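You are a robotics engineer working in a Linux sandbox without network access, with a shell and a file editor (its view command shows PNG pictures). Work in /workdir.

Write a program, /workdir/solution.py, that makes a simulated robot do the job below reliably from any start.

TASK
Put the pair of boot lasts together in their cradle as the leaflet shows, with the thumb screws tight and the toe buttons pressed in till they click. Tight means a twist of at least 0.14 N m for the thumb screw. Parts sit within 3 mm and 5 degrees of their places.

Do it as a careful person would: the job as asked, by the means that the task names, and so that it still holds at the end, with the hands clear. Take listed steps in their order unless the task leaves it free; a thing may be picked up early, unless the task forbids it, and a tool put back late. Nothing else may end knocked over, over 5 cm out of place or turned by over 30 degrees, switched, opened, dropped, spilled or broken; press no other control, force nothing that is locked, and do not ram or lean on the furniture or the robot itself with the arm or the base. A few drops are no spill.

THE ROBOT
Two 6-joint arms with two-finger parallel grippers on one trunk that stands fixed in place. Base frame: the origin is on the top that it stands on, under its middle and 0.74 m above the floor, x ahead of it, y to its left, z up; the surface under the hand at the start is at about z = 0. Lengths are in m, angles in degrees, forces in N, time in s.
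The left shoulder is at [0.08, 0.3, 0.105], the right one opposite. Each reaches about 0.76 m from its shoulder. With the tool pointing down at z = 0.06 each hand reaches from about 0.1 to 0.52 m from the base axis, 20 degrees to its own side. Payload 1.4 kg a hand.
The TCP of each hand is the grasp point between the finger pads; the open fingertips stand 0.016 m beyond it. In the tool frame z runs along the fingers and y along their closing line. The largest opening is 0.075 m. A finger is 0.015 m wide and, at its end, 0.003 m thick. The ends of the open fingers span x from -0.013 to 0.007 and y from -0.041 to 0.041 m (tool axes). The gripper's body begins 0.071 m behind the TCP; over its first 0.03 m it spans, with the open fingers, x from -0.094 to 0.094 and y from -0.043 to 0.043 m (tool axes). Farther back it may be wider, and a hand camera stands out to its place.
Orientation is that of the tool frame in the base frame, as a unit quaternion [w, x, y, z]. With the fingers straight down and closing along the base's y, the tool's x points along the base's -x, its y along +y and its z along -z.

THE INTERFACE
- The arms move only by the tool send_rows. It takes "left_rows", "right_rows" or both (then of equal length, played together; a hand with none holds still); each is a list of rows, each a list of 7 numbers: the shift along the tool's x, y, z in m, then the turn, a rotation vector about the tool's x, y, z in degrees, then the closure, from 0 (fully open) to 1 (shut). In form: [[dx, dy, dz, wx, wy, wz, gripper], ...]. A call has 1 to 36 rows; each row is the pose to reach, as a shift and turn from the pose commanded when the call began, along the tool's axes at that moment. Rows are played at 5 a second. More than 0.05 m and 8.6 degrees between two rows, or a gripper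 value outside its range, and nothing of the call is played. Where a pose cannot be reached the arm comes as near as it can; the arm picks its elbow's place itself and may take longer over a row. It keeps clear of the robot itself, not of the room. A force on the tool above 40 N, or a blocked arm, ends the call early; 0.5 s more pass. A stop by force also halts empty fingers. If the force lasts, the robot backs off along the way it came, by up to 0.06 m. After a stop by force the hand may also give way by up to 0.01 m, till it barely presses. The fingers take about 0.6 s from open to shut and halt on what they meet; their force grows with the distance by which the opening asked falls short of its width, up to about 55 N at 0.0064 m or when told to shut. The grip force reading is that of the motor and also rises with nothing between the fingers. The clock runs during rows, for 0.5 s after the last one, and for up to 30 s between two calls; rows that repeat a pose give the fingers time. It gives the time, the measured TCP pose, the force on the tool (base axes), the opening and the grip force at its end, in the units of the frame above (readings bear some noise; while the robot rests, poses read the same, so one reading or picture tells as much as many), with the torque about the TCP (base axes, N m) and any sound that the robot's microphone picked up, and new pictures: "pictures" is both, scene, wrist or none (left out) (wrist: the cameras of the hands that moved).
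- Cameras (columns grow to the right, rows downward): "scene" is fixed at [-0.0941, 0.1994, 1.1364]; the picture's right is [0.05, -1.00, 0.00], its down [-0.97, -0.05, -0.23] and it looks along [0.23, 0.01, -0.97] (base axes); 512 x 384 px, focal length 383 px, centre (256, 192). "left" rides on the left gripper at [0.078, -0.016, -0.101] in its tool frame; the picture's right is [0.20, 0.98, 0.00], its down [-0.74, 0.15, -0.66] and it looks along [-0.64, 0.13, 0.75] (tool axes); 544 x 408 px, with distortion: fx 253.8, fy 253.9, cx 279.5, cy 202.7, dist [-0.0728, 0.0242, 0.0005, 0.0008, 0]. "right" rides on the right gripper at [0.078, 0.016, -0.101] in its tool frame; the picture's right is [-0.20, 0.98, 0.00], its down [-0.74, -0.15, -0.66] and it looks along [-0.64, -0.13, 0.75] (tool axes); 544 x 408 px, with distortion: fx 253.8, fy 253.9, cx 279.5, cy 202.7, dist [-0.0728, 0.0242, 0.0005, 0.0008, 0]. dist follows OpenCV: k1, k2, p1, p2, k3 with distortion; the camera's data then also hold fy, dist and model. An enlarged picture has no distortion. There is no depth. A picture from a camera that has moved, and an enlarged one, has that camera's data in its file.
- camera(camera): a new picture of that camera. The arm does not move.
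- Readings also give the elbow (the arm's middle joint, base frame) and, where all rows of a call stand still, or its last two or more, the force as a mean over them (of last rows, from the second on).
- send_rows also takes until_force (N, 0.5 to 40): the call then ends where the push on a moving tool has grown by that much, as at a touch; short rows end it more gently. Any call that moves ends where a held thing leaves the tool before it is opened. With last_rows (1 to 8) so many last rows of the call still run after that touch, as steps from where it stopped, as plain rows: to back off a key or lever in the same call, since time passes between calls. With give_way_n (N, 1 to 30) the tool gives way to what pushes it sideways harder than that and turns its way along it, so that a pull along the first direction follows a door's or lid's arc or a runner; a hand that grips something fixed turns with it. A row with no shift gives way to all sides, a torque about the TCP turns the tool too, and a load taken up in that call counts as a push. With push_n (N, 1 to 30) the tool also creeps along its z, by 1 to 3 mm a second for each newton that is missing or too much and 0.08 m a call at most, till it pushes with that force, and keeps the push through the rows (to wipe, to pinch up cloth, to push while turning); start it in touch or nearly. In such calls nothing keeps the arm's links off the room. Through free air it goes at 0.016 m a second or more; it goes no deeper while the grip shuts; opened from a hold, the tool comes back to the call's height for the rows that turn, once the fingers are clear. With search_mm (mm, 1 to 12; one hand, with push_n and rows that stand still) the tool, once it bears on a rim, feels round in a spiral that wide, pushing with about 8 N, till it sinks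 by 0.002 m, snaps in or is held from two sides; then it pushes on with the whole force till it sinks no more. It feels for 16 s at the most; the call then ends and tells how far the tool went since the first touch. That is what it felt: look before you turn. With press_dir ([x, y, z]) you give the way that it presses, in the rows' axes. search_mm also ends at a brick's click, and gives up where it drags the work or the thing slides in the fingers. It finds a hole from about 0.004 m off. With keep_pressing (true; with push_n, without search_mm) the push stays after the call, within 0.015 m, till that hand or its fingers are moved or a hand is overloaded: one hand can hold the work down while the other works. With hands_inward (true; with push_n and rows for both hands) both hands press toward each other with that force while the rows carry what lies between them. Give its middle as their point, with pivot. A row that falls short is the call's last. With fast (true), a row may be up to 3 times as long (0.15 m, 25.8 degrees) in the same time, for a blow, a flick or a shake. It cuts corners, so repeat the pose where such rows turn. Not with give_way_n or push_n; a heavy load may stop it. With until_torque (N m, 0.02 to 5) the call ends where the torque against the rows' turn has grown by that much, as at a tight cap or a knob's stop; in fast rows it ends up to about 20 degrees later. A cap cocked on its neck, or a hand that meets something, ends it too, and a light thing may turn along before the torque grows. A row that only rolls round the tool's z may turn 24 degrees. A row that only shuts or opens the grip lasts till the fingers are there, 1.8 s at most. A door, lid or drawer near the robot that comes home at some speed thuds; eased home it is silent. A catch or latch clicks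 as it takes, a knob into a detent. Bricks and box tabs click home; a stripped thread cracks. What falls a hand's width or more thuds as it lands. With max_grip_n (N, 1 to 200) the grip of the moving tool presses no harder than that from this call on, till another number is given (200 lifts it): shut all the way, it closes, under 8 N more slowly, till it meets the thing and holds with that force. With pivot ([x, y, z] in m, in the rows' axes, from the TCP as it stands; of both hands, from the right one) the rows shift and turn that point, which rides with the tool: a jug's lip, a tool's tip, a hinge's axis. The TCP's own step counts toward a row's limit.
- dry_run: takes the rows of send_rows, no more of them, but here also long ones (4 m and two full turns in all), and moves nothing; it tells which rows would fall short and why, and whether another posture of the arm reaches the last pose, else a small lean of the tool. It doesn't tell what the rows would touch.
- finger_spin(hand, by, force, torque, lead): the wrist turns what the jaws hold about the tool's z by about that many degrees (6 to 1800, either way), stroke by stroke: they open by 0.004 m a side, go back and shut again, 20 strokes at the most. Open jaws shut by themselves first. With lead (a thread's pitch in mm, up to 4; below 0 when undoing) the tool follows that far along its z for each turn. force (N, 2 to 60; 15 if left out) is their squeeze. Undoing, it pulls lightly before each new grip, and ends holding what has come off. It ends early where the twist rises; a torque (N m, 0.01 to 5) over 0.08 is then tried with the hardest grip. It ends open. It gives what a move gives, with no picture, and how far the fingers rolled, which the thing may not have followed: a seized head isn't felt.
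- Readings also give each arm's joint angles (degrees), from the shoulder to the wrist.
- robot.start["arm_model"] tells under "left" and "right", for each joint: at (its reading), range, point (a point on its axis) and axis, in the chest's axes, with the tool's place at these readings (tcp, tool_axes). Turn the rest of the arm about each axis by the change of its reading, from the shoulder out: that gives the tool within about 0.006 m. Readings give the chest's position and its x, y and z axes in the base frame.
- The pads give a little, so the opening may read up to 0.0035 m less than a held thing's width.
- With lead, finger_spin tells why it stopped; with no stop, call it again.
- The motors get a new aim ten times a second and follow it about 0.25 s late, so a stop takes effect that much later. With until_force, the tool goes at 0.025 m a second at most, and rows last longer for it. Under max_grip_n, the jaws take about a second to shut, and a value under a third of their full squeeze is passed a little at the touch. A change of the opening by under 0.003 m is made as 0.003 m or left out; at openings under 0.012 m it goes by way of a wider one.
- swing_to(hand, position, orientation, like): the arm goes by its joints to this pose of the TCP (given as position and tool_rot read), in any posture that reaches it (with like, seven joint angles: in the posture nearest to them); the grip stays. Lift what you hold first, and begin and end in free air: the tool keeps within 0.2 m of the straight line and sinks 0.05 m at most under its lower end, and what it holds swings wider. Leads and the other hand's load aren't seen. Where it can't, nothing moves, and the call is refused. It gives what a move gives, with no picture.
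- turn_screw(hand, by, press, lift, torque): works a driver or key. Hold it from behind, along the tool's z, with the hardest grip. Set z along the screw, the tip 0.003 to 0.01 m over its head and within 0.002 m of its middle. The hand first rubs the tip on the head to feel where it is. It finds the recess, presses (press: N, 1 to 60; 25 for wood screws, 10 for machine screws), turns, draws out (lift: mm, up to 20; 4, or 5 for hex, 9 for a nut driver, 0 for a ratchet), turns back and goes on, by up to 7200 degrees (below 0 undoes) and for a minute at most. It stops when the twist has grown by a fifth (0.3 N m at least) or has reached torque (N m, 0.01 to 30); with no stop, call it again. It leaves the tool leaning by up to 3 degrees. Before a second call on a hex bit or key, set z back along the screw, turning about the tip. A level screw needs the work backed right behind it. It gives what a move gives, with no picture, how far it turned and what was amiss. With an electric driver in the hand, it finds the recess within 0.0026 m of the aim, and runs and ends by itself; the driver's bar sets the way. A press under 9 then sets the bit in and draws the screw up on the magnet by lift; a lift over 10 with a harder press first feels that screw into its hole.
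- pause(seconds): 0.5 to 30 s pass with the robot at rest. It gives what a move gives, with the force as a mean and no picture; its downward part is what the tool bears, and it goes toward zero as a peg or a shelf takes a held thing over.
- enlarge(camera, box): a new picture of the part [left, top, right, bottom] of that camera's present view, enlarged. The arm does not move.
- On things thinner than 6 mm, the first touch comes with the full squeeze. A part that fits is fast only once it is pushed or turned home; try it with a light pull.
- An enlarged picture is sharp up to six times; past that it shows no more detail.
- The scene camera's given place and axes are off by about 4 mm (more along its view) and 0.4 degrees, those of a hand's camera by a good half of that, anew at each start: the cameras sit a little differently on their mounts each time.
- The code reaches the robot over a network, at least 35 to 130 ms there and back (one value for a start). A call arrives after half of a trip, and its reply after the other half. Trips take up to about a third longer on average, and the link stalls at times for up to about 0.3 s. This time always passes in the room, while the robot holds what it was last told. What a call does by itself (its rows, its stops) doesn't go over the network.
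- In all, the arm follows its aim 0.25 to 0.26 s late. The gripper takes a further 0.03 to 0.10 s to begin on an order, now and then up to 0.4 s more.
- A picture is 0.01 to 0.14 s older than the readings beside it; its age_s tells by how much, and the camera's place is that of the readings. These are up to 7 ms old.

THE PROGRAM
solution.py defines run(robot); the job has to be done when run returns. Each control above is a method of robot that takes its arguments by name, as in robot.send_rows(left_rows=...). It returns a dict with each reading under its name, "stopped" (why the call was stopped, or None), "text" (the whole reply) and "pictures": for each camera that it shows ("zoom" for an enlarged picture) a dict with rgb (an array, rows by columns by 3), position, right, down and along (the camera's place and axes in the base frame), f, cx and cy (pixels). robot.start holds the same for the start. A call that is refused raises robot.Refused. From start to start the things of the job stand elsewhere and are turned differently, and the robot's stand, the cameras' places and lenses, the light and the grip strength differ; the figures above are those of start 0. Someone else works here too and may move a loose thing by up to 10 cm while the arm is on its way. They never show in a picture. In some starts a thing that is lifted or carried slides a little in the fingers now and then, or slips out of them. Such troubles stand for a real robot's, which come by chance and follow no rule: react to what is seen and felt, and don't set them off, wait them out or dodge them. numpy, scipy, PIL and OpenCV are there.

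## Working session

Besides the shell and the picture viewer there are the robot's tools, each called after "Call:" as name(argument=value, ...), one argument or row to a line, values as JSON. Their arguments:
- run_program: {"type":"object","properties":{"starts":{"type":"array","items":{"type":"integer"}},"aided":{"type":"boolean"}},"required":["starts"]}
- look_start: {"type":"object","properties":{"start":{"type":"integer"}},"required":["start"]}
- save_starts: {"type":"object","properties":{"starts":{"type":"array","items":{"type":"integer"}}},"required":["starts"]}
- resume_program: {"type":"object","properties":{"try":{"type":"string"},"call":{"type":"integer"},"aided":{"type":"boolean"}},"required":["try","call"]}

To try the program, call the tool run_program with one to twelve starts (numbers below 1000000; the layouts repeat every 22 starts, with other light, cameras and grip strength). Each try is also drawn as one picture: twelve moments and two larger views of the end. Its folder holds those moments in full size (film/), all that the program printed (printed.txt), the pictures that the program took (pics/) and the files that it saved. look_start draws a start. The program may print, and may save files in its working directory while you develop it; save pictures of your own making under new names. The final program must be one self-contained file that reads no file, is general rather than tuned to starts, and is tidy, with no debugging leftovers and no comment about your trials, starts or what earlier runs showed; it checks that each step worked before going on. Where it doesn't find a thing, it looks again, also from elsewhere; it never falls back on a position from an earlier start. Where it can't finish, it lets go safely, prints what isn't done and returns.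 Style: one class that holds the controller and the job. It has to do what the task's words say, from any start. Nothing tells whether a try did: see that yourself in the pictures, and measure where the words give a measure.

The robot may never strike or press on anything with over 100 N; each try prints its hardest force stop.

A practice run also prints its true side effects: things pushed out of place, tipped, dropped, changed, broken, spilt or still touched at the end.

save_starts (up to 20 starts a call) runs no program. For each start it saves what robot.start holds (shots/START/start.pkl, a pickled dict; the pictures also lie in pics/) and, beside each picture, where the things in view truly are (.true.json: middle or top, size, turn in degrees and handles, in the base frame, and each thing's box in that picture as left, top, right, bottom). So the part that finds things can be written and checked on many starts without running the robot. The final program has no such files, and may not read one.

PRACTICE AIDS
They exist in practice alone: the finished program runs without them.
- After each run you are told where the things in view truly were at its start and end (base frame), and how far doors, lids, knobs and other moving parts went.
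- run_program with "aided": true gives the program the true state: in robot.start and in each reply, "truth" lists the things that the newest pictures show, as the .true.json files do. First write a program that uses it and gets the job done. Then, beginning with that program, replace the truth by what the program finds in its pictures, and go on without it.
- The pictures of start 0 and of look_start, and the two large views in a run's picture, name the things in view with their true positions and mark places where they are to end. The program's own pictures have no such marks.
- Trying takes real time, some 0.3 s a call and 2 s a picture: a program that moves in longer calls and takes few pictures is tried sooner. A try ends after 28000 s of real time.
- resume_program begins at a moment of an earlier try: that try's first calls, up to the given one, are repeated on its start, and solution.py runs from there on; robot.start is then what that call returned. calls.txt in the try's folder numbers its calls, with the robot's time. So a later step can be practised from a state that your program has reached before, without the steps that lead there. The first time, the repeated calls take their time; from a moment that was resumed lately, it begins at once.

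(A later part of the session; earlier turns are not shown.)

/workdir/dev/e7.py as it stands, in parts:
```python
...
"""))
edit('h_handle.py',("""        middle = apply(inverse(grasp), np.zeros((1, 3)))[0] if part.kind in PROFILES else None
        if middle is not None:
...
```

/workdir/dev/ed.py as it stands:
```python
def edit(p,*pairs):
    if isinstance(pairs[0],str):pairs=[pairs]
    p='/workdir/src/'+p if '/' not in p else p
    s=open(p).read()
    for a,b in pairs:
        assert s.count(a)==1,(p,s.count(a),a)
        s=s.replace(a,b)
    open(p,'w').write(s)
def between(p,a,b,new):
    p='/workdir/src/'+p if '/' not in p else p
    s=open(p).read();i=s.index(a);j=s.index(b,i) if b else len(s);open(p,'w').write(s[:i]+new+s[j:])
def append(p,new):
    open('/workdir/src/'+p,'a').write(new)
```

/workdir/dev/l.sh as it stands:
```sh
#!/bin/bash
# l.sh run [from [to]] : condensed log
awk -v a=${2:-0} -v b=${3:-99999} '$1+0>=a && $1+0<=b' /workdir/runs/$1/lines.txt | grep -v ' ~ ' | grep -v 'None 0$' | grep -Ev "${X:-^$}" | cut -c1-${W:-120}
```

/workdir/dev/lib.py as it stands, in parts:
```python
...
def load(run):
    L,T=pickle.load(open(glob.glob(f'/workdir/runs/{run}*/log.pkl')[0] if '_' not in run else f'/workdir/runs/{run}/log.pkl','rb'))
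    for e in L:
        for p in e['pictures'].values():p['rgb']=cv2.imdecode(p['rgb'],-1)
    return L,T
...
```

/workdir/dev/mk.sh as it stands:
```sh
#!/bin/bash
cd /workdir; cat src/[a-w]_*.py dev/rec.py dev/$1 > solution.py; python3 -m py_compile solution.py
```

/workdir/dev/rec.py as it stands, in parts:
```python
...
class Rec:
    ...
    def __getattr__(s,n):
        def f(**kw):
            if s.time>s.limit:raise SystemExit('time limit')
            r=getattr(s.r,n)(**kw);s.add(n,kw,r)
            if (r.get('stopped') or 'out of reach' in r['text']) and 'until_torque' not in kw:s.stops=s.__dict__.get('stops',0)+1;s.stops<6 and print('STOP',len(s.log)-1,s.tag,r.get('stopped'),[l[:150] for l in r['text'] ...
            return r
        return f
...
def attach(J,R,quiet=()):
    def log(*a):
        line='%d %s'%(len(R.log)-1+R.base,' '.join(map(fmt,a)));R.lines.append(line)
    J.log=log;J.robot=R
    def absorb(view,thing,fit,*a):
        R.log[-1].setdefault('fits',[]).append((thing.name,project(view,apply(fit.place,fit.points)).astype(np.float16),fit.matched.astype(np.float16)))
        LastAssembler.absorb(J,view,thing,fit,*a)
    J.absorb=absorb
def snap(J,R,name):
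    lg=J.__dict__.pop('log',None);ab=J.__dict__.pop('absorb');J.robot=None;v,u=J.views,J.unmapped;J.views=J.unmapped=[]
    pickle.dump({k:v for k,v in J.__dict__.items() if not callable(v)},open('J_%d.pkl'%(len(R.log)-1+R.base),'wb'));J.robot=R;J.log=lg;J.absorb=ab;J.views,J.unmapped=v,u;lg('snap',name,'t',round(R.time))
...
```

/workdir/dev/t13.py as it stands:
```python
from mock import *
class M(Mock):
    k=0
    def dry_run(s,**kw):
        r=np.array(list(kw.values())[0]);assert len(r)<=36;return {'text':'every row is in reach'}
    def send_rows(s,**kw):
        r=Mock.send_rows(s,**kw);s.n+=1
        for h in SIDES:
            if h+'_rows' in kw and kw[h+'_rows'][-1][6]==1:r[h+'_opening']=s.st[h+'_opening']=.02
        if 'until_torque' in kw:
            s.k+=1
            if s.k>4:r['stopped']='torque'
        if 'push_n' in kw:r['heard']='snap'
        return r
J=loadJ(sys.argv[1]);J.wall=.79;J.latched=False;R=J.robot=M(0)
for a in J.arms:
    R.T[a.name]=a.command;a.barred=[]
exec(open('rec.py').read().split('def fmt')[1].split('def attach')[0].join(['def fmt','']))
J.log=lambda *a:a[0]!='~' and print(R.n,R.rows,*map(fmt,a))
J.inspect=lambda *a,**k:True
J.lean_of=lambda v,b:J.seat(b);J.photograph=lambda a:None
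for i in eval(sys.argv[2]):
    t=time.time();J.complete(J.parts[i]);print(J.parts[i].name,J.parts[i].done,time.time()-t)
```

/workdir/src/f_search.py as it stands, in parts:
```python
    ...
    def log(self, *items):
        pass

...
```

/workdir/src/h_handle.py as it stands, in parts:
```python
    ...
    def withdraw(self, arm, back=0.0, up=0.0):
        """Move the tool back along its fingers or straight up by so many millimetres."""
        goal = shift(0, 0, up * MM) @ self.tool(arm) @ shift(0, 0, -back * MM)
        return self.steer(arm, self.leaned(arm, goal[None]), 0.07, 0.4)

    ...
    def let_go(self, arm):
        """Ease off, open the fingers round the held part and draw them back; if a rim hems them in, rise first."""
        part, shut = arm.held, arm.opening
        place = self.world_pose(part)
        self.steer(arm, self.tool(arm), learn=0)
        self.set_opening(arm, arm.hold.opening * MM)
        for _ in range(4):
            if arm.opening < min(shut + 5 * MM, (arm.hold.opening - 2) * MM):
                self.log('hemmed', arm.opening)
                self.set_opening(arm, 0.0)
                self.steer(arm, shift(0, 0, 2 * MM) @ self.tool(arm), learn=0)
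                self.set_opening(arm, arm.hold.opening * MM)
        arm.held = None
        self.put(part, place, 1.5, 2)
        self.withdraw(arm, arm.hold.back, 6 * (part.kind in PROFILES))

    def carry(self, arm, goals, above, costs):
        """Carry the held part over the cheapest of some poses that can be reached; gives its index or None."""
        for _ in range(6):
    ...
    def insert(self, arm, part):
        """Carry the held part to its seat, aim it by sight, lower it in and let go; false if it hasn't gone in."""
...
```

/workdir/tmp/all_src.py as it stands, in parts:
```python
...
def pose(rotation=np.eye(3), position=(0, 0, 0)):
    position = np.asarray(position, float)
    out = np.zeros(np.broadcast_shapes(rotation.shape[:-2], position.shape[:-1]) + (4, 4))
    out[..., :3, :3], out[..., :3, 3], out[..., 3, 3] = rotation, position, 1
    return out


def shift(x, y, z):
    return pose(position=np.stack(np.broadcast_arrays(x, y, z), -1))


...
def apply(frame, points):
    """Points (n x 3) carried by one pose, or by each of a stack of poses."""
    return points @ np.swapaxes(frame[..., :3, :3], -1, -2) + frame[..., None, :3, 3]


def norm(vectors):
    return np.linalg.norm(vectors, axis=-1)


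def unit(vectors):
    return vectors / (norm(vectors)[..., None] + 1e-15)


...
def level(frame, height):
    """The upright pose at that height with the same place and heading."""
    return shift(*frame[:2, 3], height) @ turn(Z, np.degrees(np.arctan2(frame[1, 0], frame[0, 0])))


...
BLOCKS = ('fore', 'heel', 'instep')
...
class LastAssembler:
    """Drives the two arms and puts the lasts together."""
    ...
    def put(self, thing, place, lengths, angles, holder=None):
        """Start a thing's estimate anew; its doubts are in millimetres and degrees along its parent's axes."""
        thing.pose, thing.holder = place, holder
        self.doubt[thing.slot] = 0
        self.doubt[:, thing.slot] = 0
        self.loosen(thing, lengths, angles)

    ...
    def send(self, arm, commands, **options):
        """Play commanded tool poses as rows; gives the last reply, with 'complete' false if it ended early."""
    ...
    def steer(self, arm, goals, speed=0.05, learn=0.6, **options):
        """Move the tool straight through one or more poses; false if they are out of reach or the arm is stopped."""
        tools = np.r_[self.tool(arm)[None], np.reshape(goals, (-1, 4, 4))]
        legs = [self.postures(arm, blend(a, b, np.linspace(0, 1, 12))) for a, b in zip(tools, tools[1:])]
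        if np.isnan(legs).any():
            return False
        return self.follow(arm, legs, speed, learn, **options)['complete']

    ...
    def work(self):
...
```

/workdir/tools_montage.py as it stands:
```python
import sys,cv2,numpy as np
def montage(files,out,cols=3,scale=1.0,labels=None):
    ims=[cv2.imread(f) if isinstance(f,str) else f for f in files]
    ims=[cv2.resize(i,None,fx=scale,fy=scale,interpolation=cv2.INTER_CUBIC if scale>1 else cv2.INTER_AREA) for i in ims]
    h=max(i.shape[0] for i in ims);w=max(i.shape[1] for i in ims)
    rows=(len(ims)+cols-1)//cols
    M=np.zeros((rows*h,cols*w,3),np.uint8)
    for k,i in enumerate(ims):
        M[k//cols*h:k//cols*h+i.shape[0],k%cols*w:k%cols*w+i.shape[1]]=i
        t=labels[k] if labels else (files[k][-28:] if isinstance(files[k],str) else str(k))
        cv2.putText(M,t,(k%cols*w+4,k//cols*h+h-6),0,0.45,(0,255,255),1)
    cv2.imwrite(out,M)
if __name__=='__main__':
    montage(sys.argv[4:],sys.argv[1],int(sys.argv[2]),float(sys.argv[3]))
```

View /workdir/tmp/m.png

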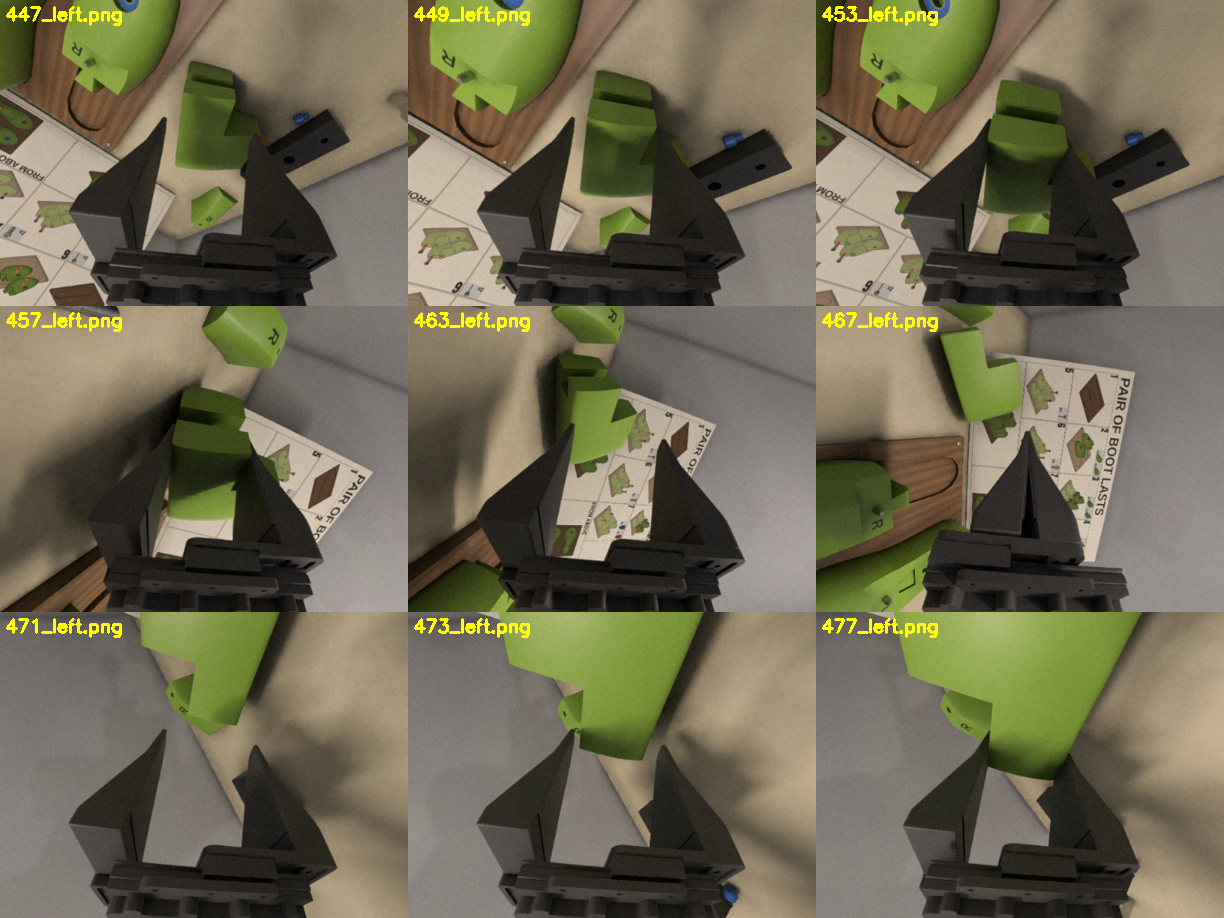

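```bash
cd /workdir/runs; ls -la --time-style=full-iso 032_start4 032_start0/J_* | cut -c24-; dmesg 2>/dev/null | tail -5; cat /sys/fs/cgroup/memory.events /sys/fs/cgroup/memory.peak /sys/fs/cgroup/memory.max 2>/dev/null; free -m; df -h /workdir | tail -1; ps aux --sort=-%cpu | head -8 | cut -c1-200
```

```text
t 3050172 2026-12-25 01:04:32.519904312 +0000 032_start0/J_144.pkl
t 3050176 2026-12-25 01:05:29.856246152 +0000 032_start0/J_172.pkl
t 3049997 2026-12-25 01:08:20.157772551 +0000 032_start0/J_247.pkl
t 3499256 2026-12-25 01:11:30.912524540 +0000 032_start0/J_325.pkl
t 3500176 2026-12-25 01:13:29.366207324 +0000 032_start0/J_380.pkl
t 3500845 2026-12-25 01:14:51.533697665 +0000 032_start0/J_416.pkl
t 3499696 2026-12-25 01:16:00.139663786 +0000 032_start0/J_452.pkl



nt    4096 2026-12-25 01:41:38.384600777 +0000 .
nt    4096 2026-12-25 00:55:42.372484533 +0000 ..
nt   20480 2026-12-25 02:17:35.820746041 +0000 .link
nt 3069605 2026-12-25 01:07:26.796514244 +0000 J_202.pkl
nt 3069288 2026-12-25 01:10:16.371341954 +0000 J_278.pkl
nt 3069363 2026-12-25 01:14:49.950319433 +0000 J_376.pkl
nt 3500240 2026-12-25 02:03:55.081330193 +0000 J_432.pkl
nt   12288 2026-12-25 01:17:13.968746002 +0000 pics
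nt       0 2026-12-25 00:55:41.301847896 +0000 printed.txt
nt  151157 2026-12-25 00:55:40.636157470 +0000 solution.py
               total        used        free      shared  buff/cache   available
Mem:            3984         362        3427          13         445        3622
Swap:              0           0           0
/dev/vda        252G  8.3G   73G  11% /
USER       PID %CPU %MEM    VSZ   RSS TTY      STAT START   TIME COMMAND
root       676  0.3  0.0      0     0 ?        I    Dec24   2:59 [kdamond.0]
root         1  0.3  0.3  68192 14780 ?        S<Ll Dec24   2:54 /process_api --firecracker-init --addr 0.0.0.0:2024 --max-ws-buffer-size 32768 --block-local-connections --log-vsock-port 5002 --contro
root        43  0.0  0.0      0     0 ?        SN   Dec24   0:07 [khugepaged]
root        15  0.0  0.0      0     0 ?        I    Dec24   0:06 [rcu_preempt]
root       444  0.0  0.0   5568  1180 ?        Sl   Dec24   0:04 line_io_tools/binary_backend --uid 1000 --gid 1000 --startup-timeout 60 --env {"AWS_CA_BUNDLE": "/etc/ssl/certs/ca-certificates.crt", "
root     10055  0.0  0.0      0     0 ?        I    01:31   0:00 [kworker/1:1-virtio_vsock]
```

```bash
cd /workdir/dev; cat lib.py | head -30; cat > t27.py <<'EOF'
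from lib import *
import pickle
for n in (202,278,376,432):
    D=pickle.load(open(f'/workdir/runs/032_start4/J_{n}.pkl','rb'))
    print(n,[(p.name[:8],int(p.done),None if p.pose is None else np.round(p.pose[:3,3]*1000).astype(int).tolist(), None if p.pose is None else round(p.pose[2,2],2)) for p in D['parts'][:6]])
EOF
python3 t27.py
```

```text
import glob,sys,pickle,time,os
sys.path.insert(0,'/workdir')
from tools_montage import montage
_src=''.join(open(f).read() for f in sorted(glob.glob('/workdir/src/[a-w]_*.py')))
open('/workdir/tmp/all_src.py','w').write(_src)
exec(compile(_src,'/workdir/tmp/all_src.py','exec'))
np.set_printoptions(precision=3,suppress=True,linewidth=170)
class Fake:
    def __init__(s,st): s.start=st
def show(view,fits,sc=1.5,gamma=.8):
    im=cv2.resize((255*(view.rgb[...,::-1]/255.)**gamma).astype(np.uint8),None,fx=sc,fy=sc,interpolation=cv2.INTER_CUBIC)
    for f in fits:
        if f is None:continue
        U=(project(view,apply(f.place,f.points))+.5)*sc-.5
        for u,m in zip(U,f.matched):
            if abs(u).max()<3000:cv2.circle(im,tuple(np.round(u*16).astype(int).tolist()),12,(0,255,255) if m>.4 else (0,0,255),-1,cv2.LINE_AA,4)
        cv2.putText(im,'%.2f'%f.share,tuple(np.median(U,0).astype(int).tolist()),0,.5,(255,0,255),2)
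    return im
KINDS={'forepart':'fore','heel part':'heel','instep block':'instep'}
def truth_pose(J,th):
    "-> thing,pose for green parts"
    n=th['name'].split(' ',1)
    if n[-1] not in KINDS:return None,None
    t=[p for p in J.parts if p.name==n[0]+' '+KINDS[n[1]]][0];P=t.shape.points;c=(P.min(0)+P.max(0))/2
    return t,shift(*th['centre'])@turn(Z,th['yaw'])@shift(*-c)
def load(run):
    L,T=pickle.load(open(glob.glob(f'/workdir/runs/{run}*/log.pkl')[0] if '_' not in run else f'/workdir/runs/{run}/log.pkl','rb'))
    for e in L:
        for p in e['pictures'].values():p['rgb']=cv2.imdecode(p['rgb'],-1)
    return L,T
202 [('left for', 1, [283, 219, 5], np.float64(1.0)), ('right fo', 0, [119, 484, 0], np.float64(1.0)), ('left hee', 0, [425, 86, 0], np.float64(1.0)), ('right he', 0, [385, 466, 0], np.float64(1.0)), ('left ins', 0, [464, -59, 0], np.float64(1.0)), ('right in', 0, [466, 615, 0], np.float64(1.0))]
278 [('left for', 1, [283, 219, 5], np.float64(1.0)), ('right fo', 1, [284, 335, 4], np.float64(1.0)), ('left hee', 0, [425, 86, 0], np.float64(1.0)), ('right he', 0, [386, 466, 0], np.float64(1.0)), ('left ins', 0, [464, -59, 0], np.float64(1.0)), ('right in', 0, [466, 614, 0], np.float64(1.0))]
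376 [('left for', 1, [283, 219, 6], np.float64(1.0)), ('right fo', 1, [283, 335, 5], np.float64(1.0)), ('left hee', 1, [409, 218, 5], np.float64(1.0)), ('right he', 0, [386, 465, 0], np.float64(1.0)), ('left ins', 0, [464, -59, 0], np.float64(1.0)), ('right in', 0, [466, 614, 0], np.float64(1.0))]
432 [('left for', 1, [283, 219, 6], np.float64(1.0)), ('right fo', 1, [284, 335, 5], np.float64(1.0)), ('left hee', 1, [409, 218, 5], np.float64(1.0)), ('right he', 0, [62, 25, 17], np.float64(0.01)), ('left ins', 0, [464, -59, 0], np.float64(1.0)), ('right in', 0, [467, 614, 0], np.float64(1.0))]
```

```bash
cd /workdir/dev; cat > t28.py <<'EOF'
import pickle,glob,numpy as np,re,collections
from scipy.spatial.transform import Rotation as Ro
out=collections.defaultdict(list)
for d in sorted(glob.glob('/workdir/runs/030_*')+glob.glob('/workdir/runs/031_start9')+glob.glob('/workdir/runs/031_start12')+glob.glob('/workdir/runs/029_*')):
    try:L,T=pickle.load(open(d+'/log.pkl','rb'))
    except Exception:continue
    names={int(l.split()[0]):l.split()[3] for l in open(d+'/lines.txt') if ' closed ' in l}
    prev=None;held=None
    for i,e in enumerate(L):
        if 'left_position' not in e:continue
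        if e['call']=='send_rows' and held:
            h='left' if 'left_rows' in e['kw'] else 'right';r=np.array(e['kw'][h+'_rows'])
            if r[0,6]<.99:held=None
            elif len(r)>=7:
                w,x,y,z=prev[h+'_tool_rot'];P=np.array(prev[h+'_position'])+Ro.from_quat([x,y,z,w]).apply(r[:,:3])
                if np.linalg.norm(P[-1,:2]-P[0,:2])>.03:out[held].append((P[:,2].max(),max(P[0,2],P[-1,2]),len(r),P[:,2].mean()))
        if i in names:held=names[i]
        prev=e
for k,v in out.items():
    v=np.array(v);print(k,len(v),'max',np.round(np.percentile(v[:,0],[25,50,75,90,100]),2),'over ends',np.round(np.percentile(v[:,0]-v[:,1],[25,50,75,90,100]),2),'rows',np.median(v[:,2]))
EOF
python3 t28.py; grep -h slipped ../runs/02[5-9]*/lines.txt ../runs/030*/lines.txt | cut -c1-60 | awk '{printf "%s | ", $0} NR%3==0{print ""}'
```

```text
thimble 79 max [0.18 0.22 0.3  0.44 0.65] over ends [0.   0.   0.   0.06 0.19] rows 16.0
button 28 max [0.09 0.14 0.19 0.27 0.42] over ends [0.   0.02 0.07 0.13 0.21] rows 20.0
fore 18 max [0.08 0.1  0.14 0.16 0.18] over ends [0.   0.01 0.03 0.05 0.08] rows 10.0
heel 14 max [0.13 0.14 0.14 0.16 0.21] over ends [0.   0.01 0.01 0.02 0.04] rows 8.0
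instep 17 max [0.19 0.2  0.22 0.27 0.34] over ends [0.   0.06 0.07 0.12 0.21] rows 15.0
screw 26 max [0.15 0.19 0.21 0.22 0.25] over ends [0.   0.01 0.03 0.07 0.1 ] rows 20.5
165 slipped right fore [0.25 0.45 0.06] | 480 slipped left screw [0.30 0.75 0.06] | 461 slipped left screw [0.24 0.49 0.06] | 
49 slipped right screw [0.24 0.18 0.06] | 563 slipped left thimble [0.38 0.09 0.08] | 612 slipped right thimble [0.45 0.03 0.08] | 
869 slipped left button [0.21 0.12 0.05] | 555 slipped right thimble [0.45 0.76 0.08] | 305 slipped left screw [0.30 0.55 0.11] | 
350 slipped left screw [0.22 0.52 0.08] | 
```

```bash
cd /workdir/dev; cat > e.py <<'EOF'
from ed import *
edit('h_handle.py',
("""        self.put(part, place, 1.5, 2)
        self.withdraw(arm, arm.hold.back, 6""","""        self.put(part, place, 1.5, 2)
        tool = self.tool(arm)
        if part.kind in BLOCKS and abs(tool[2, 1]) > 0.7:
            self.steer(arm, shift(*-0.04 * unit(tool[:3, 2] * [1, 1, 0])) @ tool, learn=0)
        self.withdraw(arm, arm.hold.back, 6"""),
('''        """Ease off, open the fingers round the held part and draw them back; if a rim hems them in, rise first."""
''','''        """Ease off, open the fingers round the held part and draw them back.

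        If a rim hems them in they rise first, and a finger that lies under the part slides out level.
        """
'''))
EOF
python3 e.py; cat x8.py; cat > x13.py <<'EOF'
def go(R):
    J=LastAssembler(R);attach(J,R);R.limit=2300
    rng=np.random.default_rng(int(abs(R.start['left_position'][0]*1e4+R.start['right_position'][2]*1e6)))
    complete=J.complete;send=R.__getattr__('send_rows');insert=J.insert;left={p.name:0 for p in J.parts};armed=[]
    if rng.random()<.5:left[rng.choice(['left heel','right heel'])]=2
    def c(p):complete(p);snap(J,R,p.name)
    J.complete=c
    def ins(arm,p):
        armed[:]=[1]*(left[p.name]>0)
        try:return insert(arm,p)
        finally:armed[:]=[]
    J.insert=ins
    def rows(**kw):
        h='left' if 'left_rows' in kw else 'right';arm=J.arms[h=='right'];r=kw[h+'_rows']
        if arm.held and arm.hold.width==50:left[arm.held.name]=0
        if arm.held and len(r)>=7 and armed:
            armed[:]=[];left[arm.held.name]-=1
            k=3;g=1-arm.hold.opening/75
            send(**{**kw,h+'_rows':r[:k]+[x[:6]+[g] for x in r[k:k+2]]})
            e=dict(send(**{**kw,h+'_rows':[[0,0,0,0,0,0,1]]*3}));J.log('DROP',arm.held.name,k,len(r))
            e['stopped']='the held thing left the tool';return e
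        return send(**kw)
    R.send_rows=rows
    J.work()
EOF
./mk.sh x13.py; export OMP_NUM_THREADS=1 OPENBLAS_NUM_THREADS=1; timeout 500 python3 t13.py 030_start6/J_656.pkl '[10]' | tail -5
```

```text
def go(R):
    J=LastAssembler(R);attach(J,R)
    complete=J.complete
    def c(p):complete(p);snap(J,R,p.name)
    J.complete=c
    J.work()
22 128 seated? left button [0.0000 0.0000 0.0000 0.0000 0.0000 0.0000]
22 128 over left button left 0.185
29 181 pushed 14 snap [249.3 319.9 68.7] (-0.3 -0.5 0.6)
30 187 seated? left button [0.0000 0.0000 0.0000 0.0000 0.0000 0.0000]
left button True 3.852325201034546
```

Call:
run_program(
  starts=[10,13,16,17,22,25,26,30],
  aided=true,
)

```text
start 10: the program ran to its end; ended at 1195 s after 801 calls; force stops 0; side effects: none; picture: runs/033_start10/film.png
truly, at the start (base frame, m): left forepart middle [0.246, 0.098, 0.031], turned 45.0 degrees; left heel part middle [0.417, 0.086, 0.049], turned -177.0 degrees; left instep block middle [0.457, -0.054, 0.024], turned 159.0 degrees; steel thimble middle [0.111, 0.105, 0.021], turned 77.0 degrees; right forepart middle [0.174, 0.487, 0.031], turned 165.0 degrees; right heel part middle [0.417, 0.474, 0.049], turned 177.0 degrees; right instep block middle [0.471, 0.595, 0.024], turned -159.0 degrees; steel thimble middle [0.39, 0.646, 0.021], turned 116.0 degrees; thumb screw middle [0.389, 0.209, 0.016], turned -74.0 degrees; red toe button middle [0.421, 0.146, 0.007], turned 106.0 degrees; thumb screw middle [0.205, 0.657, 0.008], turned 127.0 degrees; blue toe button middle [0.142, 0.616, 0.007], turned -179.0 degrees; brass size insert middle [0.385, -0.235, 0.008], turned -90.0 degrees; thumb nut middle [0.468, -0.218, 0.027], turned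 90.0 degrees; black tread block middle [0.301, -0.235, 0.01], turned -97.0 degrees; guide pin middle [0.468, -0.158, 0.027], turned 90.0 degrees
truly, at the end (base frame, m): left forepart middle [0.279, 0.221, 0.036], turned -179.0 degrees; left heel part middle [0.403, 0.218, 0.054], turned -180.0 degrees; left instep block middle [0.341, 0.219, 0.079], turned -179.0 degrees; steel thimble middle [0.434, 0.222, 0.09], turned 123.0 degrees; right forepart middle [0.277, 0.339, 0.036], turned 180.0 degrees; right heel part middle [0.402, 0.341, 0.054], turned 179.0 degrees; right instep block middle [0.34, 0.34, 0.079], turned 180.0 degrees; steel thimble middle [0.433, 0.337, 0.09], turned 37.0 degrees; thumb screw middle [0.37, 0.221, 0.082], turned -168.0 degrees; red toe button middle [0.251, 0.22, 0.041], turned -98.0 degrees; thumb screw middle [0.369, 0.338, 0.082], turned 65.0 degrees; blue toe button middle [0.25, 0.339, 0.041], turned 152.0 degrees; thumb nut middle [0.468, -0.218, 0.027], turned 90.0 degrees; leaflet middle [0.597, 0.28, 0.133], turned -90.0 degrees; guide pin middle [0.468, -0.158, 0.027], turned 90.0 degrees; brass size insert middle [0.385, -0.235, 0.008], turned -90.0 degrees
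Both lasts are assembled in the cradle.

start 13: the program ran to its end; ended at 1432 s after 932 calls; force stops 0; side effects: none; picture: runs/033_start13/film.png
truly, at the start (base frame, m): left forepart middle [0.169, 0.08, 0.031], turned 3.0 degrees; left heel part middle [0.381, 0.095, 0.049], turned -17.0 degrees; left instep block middle [0.469, -0.038, 0.024], turned 176.0 degrees; steel thimble middle [0.387, -0.093, 0.021], turned 126.0 degrees; right forepart middle [0.183, 0.5, 0.031], turned -5.0 degrees; right heel part middle [0.378, 0.464, 0.049], turned 172.0 degrees; right instep block middle [0.427, 0.564, 0.024], turned -174.0 degrees; steel thimble middle [0.573, 0.615, 0.021], turned 1.0 degrees; thumb screw middle [0.22, -0.08, 0.007], turned -151.0 degrees; red toe button middle [0.212, 0.217, 0.012], turned -150.0 degrees; thumb screw middle [0.577, 0.54, 0.007], turned -53.0 degrees; blue toe button middle [0.166, 0.261, 0.007], turned 178.0 degrees; brass size insert middle [0.385, -0.235, 0.008], turned -90.0 degrees; thumb nut middle [0.468, -0.218, 0.027], turned 90.0 degrees; black tread block middle [0.301, -0.235, 0.01], turned -97.0 degrees; guide pin middle [0.468, -0.158, 0.027], turned 90.0 degrees
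truly, at the end (base frame, m): left forepart middle [0.277, 0.222, 0.036], turned -180.0 degrees; left heel part middle [0.401, 0.218, 0.054], turned -180.0 degrees; left instep block middle [0.34, 0.22, 0.079], turned -180.0 degrees; steel thimble middle [0.434, 0.337, 0.09], turned 167.0 degrees; right forepart middle [0.278, 0.339, 0.036], turned 179.0 degrees; right heel part middle [0.402, 0.341, 0.054], turned 179.0 degrees; right instep block middle [0.341, 0.34, 0.079], turned 180.0 degrees; steel thimble middle [0.432, 0.222, 0.09], turned -25.0 degrees; thumb screw middle [0.368, 0.222, 0.082], turned -175.0 degrees; red toe button middle [0.249, 0.221, 0.041], turned -178.0 degrees; thumb screw middle [0.369, 0.338, 0.082], turned -168.0 degrees; blue toe button middle [0.251, 0.339, 0.041], turned 158.0 degrees; thumb nut middle [0.468, -0.218, 0.027], turned 90.0 degrees; guide pin middle [0.468, -0.158, 0.027], turned 90.0 degrees; leaflet middle [0.594, 0.262, 0.133], turned -93.0 degrees; brass size insert middle [0.385, -0.235, 0.008], turned -90.0 degrees
Both lasts are assembled in the cradle.

start 16: the program ran to its end; ended at 1103 s after 750 calls; force stops 0; side effects: none; picture: runs/033_start16/film.png
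truly, at the start (base frame, m): left forepart middle [0.21, 0.197, 0.031], turned 26.0 degrees; left heel part middle [0.395, 0.172, 0.049], turned -171.0 degrees; left instep block middle [0.422, 0.064, 0.024], turned 174.0 degrees; steel thimble middle [0.341, 0.01, 0.021], turned -46.0 degrees; right forepart middle [0.074, 0.455, 0.031], turned 145.0 degrees; right heel part middle [0.392, 0.544, 0.049], turned 163.0 degrees; steel thimble middle [0.3, 0.769, 0.021], turned 156.0 degrees; thumb screw middle [0.409, 0.339, 0.013], turned -4.0 degrees; blue toe button middle [0.525, 0.621, 0.007], turned 85.0 degrees; blue mould frame middle [0.418, -0.35, 0.016], turned -90.0 degrees; brass size insert middle [0.385, -0.135, 0.008], turned -90.0 degrees; leaflet middle [0.588, 0.373, 0.133], turned -92.0 degrees; leaflet middle [0.597, -0.35, 0.133], turned -90.0 degrees; thumb nut middle [0.468, -0.118, 0.027], turned 90.0 degrees; black tread block middle [0.301, -0.135, 0.01], turned -97.0 degrees; black tread block middle [0.215, -0.136, 0.01], turned -56.0 degrees
truly, at the end (base frame, m): left forepart middle [0.278, 0.323, 0.036], turned 180.0 degrees; left heel part middle [0.402, 0.318, 0.054], turned 180.0 degrees; left instep block middle [0.341, 0.32, 0.079], turned 180.0 degrees; steel thimble middle [0.433, 0.321, 0.09], turned -1.0 degrees; right forepart middle [0.278, 0.439, 0.036], turned 179.0 degrees; right heel part middle [0.402, 0.442, 0.054], turned 179.0 degrees; right instep block middle [0.342, 0.441, 0.079], turned 179.0 degrees; steel thimble middle [0.434, 0.437, 0.09], turned 66.0 degrees; thumb screw middle [0.369, 0.322, 0.082], turned -154.0 degrees; red toe button middle [0.25, 0.323, 0.041], turned -164.0 degrees; thumb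 screw middle [0.37, 0.438, 0.082], turned 129.0 degrees; blue toe button middle [0.251, 0.439, 0.041], turned 118.0 degrees; leaflet middle [0.588, 0.373, 0.133], turned -92.0 degrees; thumb nut middle [0.468, -0.118, 0.027], turned 90.0 degrees; brass size insert middle [0.385, -0.135, 0.008], turned -90.0 degrees; black tread block middle [0.301, -0.135, 0.01], turned -97.0 degrees
STOP 177  stopped in row 6 (left hand): the held thing left the tool; the commanded pose is now the measured one []
Both lasts are assembled in the cradle.

start 17: the program ran to its end; ended at 2134 s after 1397 calls; force stops 0; side effects: none; picture: runs/033_start17/film.png
truly, at the start (base frame, m): left forepart middle [0.184, -0.116, 0.031], turned 71.0 degrees; left heel part middle [0.411, -0.105, 0.049], turned -179.0 degrees; left instep block middle [0.427, -0.194, 0.024], turned -176.0 degrees; steel thimble middle [0.092, 0.077, 0.021], turned 4.0 degrees; right forepart middle [0.244, 0.296, 0.031], turned 172.0 degrees; right heel part middle [0.417, 0.274, 0.049], turned 177.0 degrees; right instep block middle [0.531, 0.38, 0.024], turned -173.0 degrees; steel thimble middle [0.143, 0.188, 0.021], turned 81.0 degrees; thumb screw middle [0.068, -0.102, 0.007], turned 100.0 degrees; red toe button middle [0.521, -0.241, 0.007], turned 137.0 degrees; thumb screw middle [0.23, 0.47, 0.008], turned 41.0 degrees; blue toe button middle [0.122, 0.145, 0.007], turned 46.0 degrees; black tread block middle [0.386, -0.351, 0.01], turned -101.0 degrees; guide pin middle [0.468, -0.358, 0.027], turned 90.0 degrees; orange tread block middle [0.3, -0.35, 0.01], turned -43.0 degrees; thumb nut middle [0.468, -0.418, 0.027], turned 90.0 degrees
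truly, at the end (base frame, m): left forepart middle [0.277, 0.023, 0.036], turned -180.0 degrees; left heel part middle [0.402, 0.019, 0.054], turned 180.0 degrees; left instep block middle [0.34, 0.021, 0.079], turned -179.0 degrees; steel thimble middle [0.433, 0.022, 0.09], turned 108.0 degrees; right forepart middle [0.278, 0.137, 0.036], turned -180.0 degrees; right heel part middle [0.402, 0.141, 0.054], turned -180.0 degrees; right instep block middle [0.341, 0.138, 0.079], turned 180.0 degrees; steel thimble middle [0.433, 0.136, 0.09], turned 170.0 degrees; thumb screw middle [0.369, 0.023, 0.082], turned 161.0 degrees; red toe button middle [0.246, 0.02, 0.047], turned 142.0 degrees; thumb screw middle [0.369, 0.137, 0.082], turned 127.0 degrees; blue toe button middle [0.25, 0.137, 0.041], turned -99.0 degrees; black tread block middle [0.386, -0.351, 0.01], turned -101.0 degrees; orange tread block middle [0.3, -0.35, 0.01], turned -43.0 degrees
Not done: left button (not in place)

start 22: the program ran to its end; ended at 1276 s after 777 calls; force stops 0; side effects: none; picture: runs/033_start22/film.png
truly, at the start (base frame, m): left forepart middle [0.074, 0.127, 0.031], turned -10.0 degrees; left heel part middle [0.362, 0.082, 0.049], turned -168.0 degrees; left instep block middle [0.532, -0.03, 0.024], turned -150.0 degrees; steel thimble middle [0.12, -0.083, 0.021], turned -118.0 degrees; right forepart middle [0.093, 0.451, 0.031], turned 162.0 degrees; right heel part middle [0.398, 0.465, 0.049], turned -177.0 degrees; right instep block middle [0.47, 0.619, 0.024], turned 145.0 degrees; steel thimble middle [0.295, 0.252, 0.026], turned 95.0 degrees; thumb screw middle [0.417, 0.2, 0.016], turned -149.0 degrees; thumb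 screw middle [0.24, 0.66, 0.008], turned 4.0 degrees; brass size insert middle [0.385, -0.235, 0.008], turned -90.0 degrees; thumb nut middle [0.468, -0.218, 0.027], turned 90.0 degrees; black tread block middle [0.301, -0.235, 0.01], turned -97.0 degrees; guide pin middle [0.468, -0.158, 0.027], turned 90.0 degrees; black tread block middle [0.386, -0.151, 0.01], turned -101.0 degrees; blue mould frame middle [0.418, -0.45, 0.016], turned -90.0 degrees
truly, at the end (base frame, m): left forepart middle [0.279, 0.221, 0.036], turned -180.0 degrees; left heel part middle [0.403, 0.218, 0.054], turned -180.0 degrees; left instep block middle [0.342, 0.219, 0.079], turned 180.0 degrees; steel thimble middle [0.433, 0.338, 0.09], turned -30.0 degrees; right forepart middle [0.278, 0.339, 0.036], turned 180.0 degrees; right heel part middle [0.402, 0.342, 0.054], turned 180.0 degrees; right instep block middle [0.341, 0.34, 0.079], turned 180.0 degrees; steel thimble middle [0.434, 0.222, 0.09], turned 108.0 degrees; thumb screw middle [0.37, 0.221, 0.082], turned -95.0 degrees; red toe button middle [0.251, 0.221, 0.041], turned 169.0 degrees; thumb screw middle [0.369, 0.338, 0.082], turned 101.0 degrees; blue toe button middle [0.25, 0.339, 0.041], turned 177.0 degrees; leaflet middle [0.593, 0.272, 0.133], turned -92.0 degrees; thumb nut middle [0.468, -0.218, 0.027], turned 90.0 degrees; brass size insert middle [0.385, -0.235, 0.008], turned -90.0 degrees; black tread block middle [0.386, -0.151, 0.01], turned -101.0 degrees
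Both lasts are assembled in the cradle.

start 25: the program ran to its end; ended at 1326 s after 746 calls; force stops 0; side effects: none; picture: runs/033_start25/film.png
truly, at the start (base frame, m): left forepart middle [0.202, 0.03, 0.031], turned -177.0 degrees; left heel part middle [0.367, 0.036, 0.049], turned -177.0 degrees; left instep block middle [0.392, -0.06, 0.024], turned -174.0 degrees; steel thimble middle [0.124, 0.187, 0.021], turned -165.0 degrees; right forepart middle [0.054, 0.485, 0.031], turned -157.0 degrees; right heel part middle [0.302, 0.415, 0.049], turned -179.0 degrees; right instep block middle [0.349, 0.571, 0.024], turned -157.0 degrees; steel thimble middle [0.128, 0.257, 0.021], turned 18.0 degrees; thumb screw middle [0.054, 0.096, 0.007], turned 145.0 degrees; red toe button middle [0.29, -0.13, 0.007], turned -118.0 degrees; thumb screw middle [0.45, 0.508, 0.008], turned 106.0 degrees; thumb nut middle [0.418, -0.268, 0.027], turned 90.0 degrees; brass size insert middle [0.335, -0.285, 0.008], turned -90.0 degrees; guide pin middle [0.418, -0.208, 0.027], turned 90.0 degrees; leaflet middle [0.547, 0.23, 0.133], turned -90.0 degrees; black tread block middle [0.336, -0.201, 0.01], turned -101.0 degrees
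truly, at the end (base frame, m): left forepart middle [0.229, 0.173, 0.036], turned 180.0 degrees; left heel part middle [0.353, 0.168, 0.054], turned 180.0 degrees; left instep block middle [0.292, 0.17, 0.079], turned 180.0 degrees; steel thimble middle [0.384, 0.287, 0.09], turned -119.0 degrees; right forepart middle [0.229, 0.289, 0.036], turned 180.0 degrees; right heel part middle [0.353, 0.292, 0.054], turned 180.0 degrees; right instep block middle [0.292, 0.29, 0.079], turned 180.0 degrees; steel thimble middle [0.384, 0.171, 0.09], turned 19.0 degrees; thumb screw middle [0.32, 0.288, 0.082], turned 104.0 degrees; red toe button middle [0.201, 0.173, 0.041], turned 167.0 degrees; thumb screw middle [0.32, 0.172, 0.082], turned 180.0 degrees; blue toe button middle [0.201, 0.289, 0.041], turned 112.0 degrees; leaflet middle [0.547, 0.23, 0.133], turned -90.0 degrees; guide pin middle [0.418, -0.208, 0.027], turned 90.0 degrees; thumb nut middle [0.418, -0.268, 0.027], turned 90.0 degrees; black tread block middle [0.336, -0.201, 0.01], turned -101.0 degrees
Both lasts are assembled in the cradle.

start 26: the program ran to its end; ended at 2262 s after 1230 calls; force stops 0; side effects: none; picture: runs/033_start26/film.png
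truly, at the start (base frame, m): left forepart middle [0.188, 0.103, 0.031], turned -37.0 degrees; left heel part middle [0.417, 0.086, 0.049], turned -177.0 degrees; left instep block middle [0.456, -0.057, 0.024], turned -178.0 degrees; steel thimble middle [0.316, 0.07, 0.021], turned -19.0 degrees; right forepart middle [0.114, 0.487, 0.031], turned 59.0 degrees; right heel part middle [0.376, 0.471, 0.049], turned -160.0 degrees; right instep block middle [0.455, 0.619, 0.024], turned 176.0 degrees; steel thimble middle [0.129, 0.611, 0.021], turned -69.0 degrees; thumb screw middle [0.405, 0.159, 0.015], turned -61.0 degrees; thumb screw middle [0.305, 0.559, 0.007], turned 57.0 degrees; blue toe button middle [0.307, 0.416, 0.01], turned -147.0 degrees; brass size insert middle [0.385, -0.235, 0.008], turned -90.0 degrees; thumb nut middle [0.468, -0.218, 0.027], turned 90.0 degrees; black tread block middle [0.301, -0.235, 0.01], turned -97.0 degrees; guide pin middle [0.468, -0.158, 0.027], turned 90.0 degrees; blue mould frame middle [0.418, -0.45, 0.016], turned -90.0 degrees
truly, at the end (base frame, m): left forepart middle [0.277, 0.221, 0.036], turned -180.0 degrees; left heel part middle [0.401, 0.217, 0.054], turned 180.0 degrees; left instep block middle [0.34, 0.22, 0.079], turned 180.0 degrees; steel thimble middle [0.433, 0.337, 0.09], turned 27.0 degrees; right forepart middle [0.278, 0.339, 0.036], turned 179.0 degrees; right heel part middle [0.402, 0.341, 0.054], turned 179.0 degrees; right instep block middle [0.341, 0.34, 0.079], turned 179.0 degrees; steel thimble middle [0.432, 0.221, 0.09], turned -160.0 degrees; thumb screw middle [0.368, 0.221, 0.082], turned 153.0 degrees; red toe button middle [0.249, 0.221, 0.041], turned -142.0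 degrees; thumb screw middle [0.369, 0.338, 0.082], turned 124.0 degrees; blue toe button middle [0.25, 0.339, 0.041], turned 87.0 degrees; thumb nut middle [0.468, -0.218, 0.027], turned 90.0 degrees; leaflet middle [0.599, 0.342, 0.133], turned -90.0 degrees; brass size insert middle [0.385, -0.235, 0.008], turned -90.0 degrees; black tread block middle [0.386, -0.151, 0.01], turned -101.0 degrees
STOP 175  stopped in row 7 (left hand): the held thing left the tool; the commanded pose is now the measured one []
STOP 488  stopped in row 6 (left hand): the held thing left the tool; the commanded pose is now the measured one []
STOP 563  stopped in row 6 (left hand): the held thing left the tool; the commanded pose is now the measured one []
Both lasts are assembled in the cradle.

start 30: the program ran to its end; ended at 2153 s after 1343 calls; force stops 0; side effects: none; picture: runs/033_start30/film.png
truly, at the start (base frame, m): left forepart middle [0.232, 0.102, 0.031], turned 40.0 degrees; left heel part middle [0.417, 0.086, 0.049], turned -177.0 degrees; left instep block middle [0.436, -0.065, 0.024], turned 176.0 degrees; steel thimble middle [0.391, 0.15, 0.021], turned -2.0 degrees; right forepart middle [0.195, 0.475, 0.031], turned 26.0 degrees; right heel part middle [0.414, 0.467, 0.049], turned 174.0 degrees; right instep block middle [0.498, 0.579, 0.024], turned -178.0 degrees; steel thimble middle [0.139, 0.671, 0.021], turned -114.0 degrees; thumb screw middle [0.235, 0.236, 0.015], turned 174.0 degrees; thumb screw middle [0.238, 0.374, 0.016], turned 139.0 degrees; blue toe button middle [0.332, 0.282, 0.019], turned 152.0 degrees; brass size insert middle [0.385, -0.235, 0.008], turned -90.0 degrees; thumb nut middle [0.468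, -0.218, 0.027], turned 90.0 degrees; black tread block middle [0.301, -0.235, 0.01], turned -97.0 degrees; guide pin middle [0.468, -0.158, 0.027], turned 90.0 degrees; blue mould frame middle [0.418, -0.45, 0.016], turned -90.0 degrees
truly, at the end (base frame, m): left forepart middle [0.279, 0.221, 0.036], turned -179.0 degrees; left instep block middle [0.342, 0.22, 0.079], turned -179.0 degrees; steel thimble middle [0.434, 0.337, 0.09], turned 85.0 degrees; right forepart middle [0.279, 0.339, 0.036], turned 179.0 degrees; right heel part middle [0.403, 0.342, 0.054], turned 179.0 degrees; right instep block middle [0.341, 0.34, 0.079], turned 179.0 degrees; thumb screw middle [0.37, 0.338, 0.082], turned 124.0 degrees; leaflet middle [0.597, 0.28, 0.133], turned -90.0 degrees; thumb nut middle [0.468, -0.218, 0.027], turned 90.0 degrees; brass size insert middle [0.385, -0.235, 0.008], turned -90.0 degrees; black tread block middle [0.301, -0.235, 0.01], turned -97.0 degrees; black tread block middle [0.386, -0.151, 0.01], turned -101.0 degrees; orange tread block middle [0.294, -0.156, 0.01], turned -44.0 degrees; black tread block middle [0.215, -0.236, 0.01], turned -56.0 degrees; black tread block middle [0.21, -0.148, 0.01], turned -117.0 degrees
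STOP 258  None ["left hand out of reach, approached as far as the arm can: row 2 (row 2: the arm would meet the robot's body; short by 0.004 m and 1.0 degrees)"]
STOP 773  stopped in row 5 (left hand): it sank and bears again, or is held from two sides; the commanded pose is now the measured one []
STOP 788  stopped in row 5 (left hand): it sank and bears again, or is held from two sides; the commanded pose is now the measured one []
Not done: left button (not in place)
```

```bash
cd /workdir/dev; grep -c . ../runs/033_*/lines.txt; grep -E 'DROP|slipped|FAILED' ../runs/033_*/lines.txt | cut -c13-90; echo; grep 'snap' ../runs/033_start17/lines.txt | awk '{printf "%s | ", $0}'; echo; X='stage|reg |snap' W=150 ./l.sh 033_start17 | awk '/move left button/{f=1} f' | head -100
```

```text
../runs/033_start10/lines.txt:606
../runs/033_start13/lines.txt:700
../runs/033_start16/lines.txt:572
../runs/033_start17/lines.txt:876
../runs/033_start22/lines.txt:561
../runs/033_start25/lines.txt:562
../runs/033_start26/lines.txt:852
../runs/033_start30/lines.txt:829
start10/lines.txt:188 DROP left heel 3 7
start10/lines.txt:189 slipped left heel [0.42 0.21 0.09]
start10/lines.txt:210 DROP left heel 3 8
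start10/lines.txt:211 slipped left heel [0.40 0.18 0.09]
start16/lines.txt:142 DROP left heel 3 11
start16/lines.txt:143 slipped left heel [0.41 0.22 0.08]
start16/lines.txt:161 DROP left heel 3 10
start16/lines.txt:162 slipped left heel [0.41 0.27 0.09]
start16/lines.txt:178 slipped left heel [0.34 0.21 0.06]
start17/lines.txt:149 DROP left heel 3 8
start17/lines.txt:150 slipped left heel [0.43 -0.03 0.12]
start17/lines.txt:1059 FAILED left button
start17/lines.txt:1386 FAILED left button
start26/lines.txt:176 slipped left fore [0.28 0.20 0.05]
start26/lines.txt:489 slipped left screw [0.43 0.13 0.06]
start26/lines.txt:564 slipped left instep [0.46 -0.06 0.04]
start30/lines.txt:1047 FAILED left button
start30/lines.txt:1332 FAILED left button

108 snap left fore t 174 | 134 snap right fore t 209 | 238 snap left heel t 353 | 274 snap right heel t 400 | 311 snap left instep t 447 | 346 snap right instep t 492 | 473 snap left screw t 736 | 607 snap right screw t 992 | 645 snap left thimble t 1037 | 684 snap right thimble t 1079 | 1059 snap left button t 1638 | 1153 pushed 14 snap [252.1 137.1 64.3] (0.5 -1.4 13.4) | 1159 snap right button t 1785 | 1386 snap left button t 2110 | 
686 move left button (right 4.2 None 24 0)
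697 closed left button 0.0123 [-0.0003 0.0005 -0.0004 0.0054 -0.0025 -0.0042]
700 in hand [-1.07 0.23 -0.38 -0.07 -0.65 -0.24]
704 aim left button False 17.4 (cc rh lf rf li ri)
709 aim left button False 0.7 (cc rh lf rf li ri)
715 aim left button True 1.9 (cc rh lf rf li ri)
722 lean [3.9 2.1 0.4 2.5 3.1 0.2 2.1 1.2 2.0 0.6 2.1 3.1 3.1]
724 seated? left button [0.0 -0.2 -0.0 0.0 -2.9 0.0]
724 over left button right 0.248
736 pushed 14 None [252.6 23.5 72.1] (-0.4 2.8 13)
738 pushed 19 None [253.6 23.8 71.6] (-1.6 1.4 16.6)
740 pushed 25 None [252.6 23.1 70.9] (-1.8 -0.6 21.9)
744 lean [5.6 1.1 2.1 0.5 3.3 3.6 3.5 2.9 1.3 1.7 -0.3 -2.2 0.7]
746 seated? left button [-0.50 -0.16 0.20 -0.44 -0.39 -0.03]
746 over left button right 0.249
757 pushed 14 None [252.2 22.9 71.7] (-0.6 1.9 13)
759 pushed 19 None [252.7 22.1 71.2] (-0.8 1.9 16)
761 pushed 25 None [252.3 19.8 71.1] (-2.4 0.1 22.3)
765 lean [5.2 0.6 2.6 0.7 4.0 4.1 3.6 2.3 0.8 2.5 -0.3 0.7 0.6]
767 seated? left button [-0.39 -0.02 0.04 0.23 -0.33 -0.02]
767 over left button right 0.249
778 pushed 14 None [253.0 22.6 71.9] (-0.1 1.5 13.5)
780 pushed 19 None [253.0 22.5 71.1] (-1.1 1.3 17.2)
782 pushed 25 None [252.7 21.8 70.8] (-2.2 0.2 21.4)
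786 lean [4.1 0.8 0.2 0.3 1.2 1.0 0.2 0.3 0.7 0.4 -0.0 1.0 -0.1]
788 seated? left button [1.2 -2.5 1.4 1.2 0.7 -0.0]
788 over left button right 0.218
799 pushed 14 None [251.7 25.6 71.9] (2.2 0.6 12.7)
801 pushed 19 None [251.0 25.4 71.6] (3.1 -0.3 18)
803 pushed 25 None [250.6 25.0 70.7] (1 -2.4 21.2)
807 lean [1.8 2.8 2.6 1.9 1.6 0.9 -1.1 1.3 1.8 1.5 4.0 2.7 -1.6]
809 seated? left button [1.3 -2.9 1.7 33.9 33.8 -85.3]
812 lean [1.5 1.5 2.3 1.6 -1.9 -9.0 -0.2 0.6 0.4 1.5 0.9 3.8 1.8]
814 seated? left button [1.6 -2.5 3.0 21.0 38.0 -56.9]
814 move left button (right 2.9 None 24 0)
826 closed left button 0.0065 [-0.0004 -0.0005 0.0003 -0.0020 0.0004 -0.0079]
1059 FAILED left button
1059 move right button (right 8.1 90 24 0)
1071 closed right button 0 [0.0001 -0.0014 -0.0009 0.0019 0.0026 -0.0076]
1079 right button None [0.12 0.15 0.01] 0.7 1
1079 move right button (left 8 90 24 0)
1091 closed right button 0.0125 [0.0011 0.0003 0.0002 -0.0086 0.0015 0.0018]
1094 in hand [1.28 0.20 -0.16 -0.08 -0.69 0.10]
1105 move right button (left 4.1 None 24 0)
1114 closed right button 0.0125 [0.0000 -0.0003 -0.0001 -0.0042 0.0026 0.0021]
1117 in hand [0.23 -0.02 -0.11 -0.04 -0.31 0.12]
1121 aim right button True 17.7 (cc lh lf rf li ri rb)
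1126 aim right button True 2 (cc lh lf rf li ri rb)
1131 aim right button True 1.3 (cc lh lf rf li ri rb)
1140 lean [9.2 0.3 3.0 3.5 3.9 0.7 2.6 3.1 1.1 1.0 1.2 4.3 2.9]
1142 seated? right button [-0.10 0.63 0.11 -0.76 0.12 -0.21]
1142 over right button left 0.235
1157 lean [9.2 2.6 2.6 -0.4 2.3 2.6 2.7 3.7 4.6 4.8 5.0 8.3 4.2]
1159 seated? right button [0.03 -0.56 -0.13 0.11 -0.05 -0.00]
1159 DONE right button
1386 FAILED left button
1395 review left fore [-0.25 0.97 0.42]
1395 review right fore [0.21 -0.71 0.33]
```

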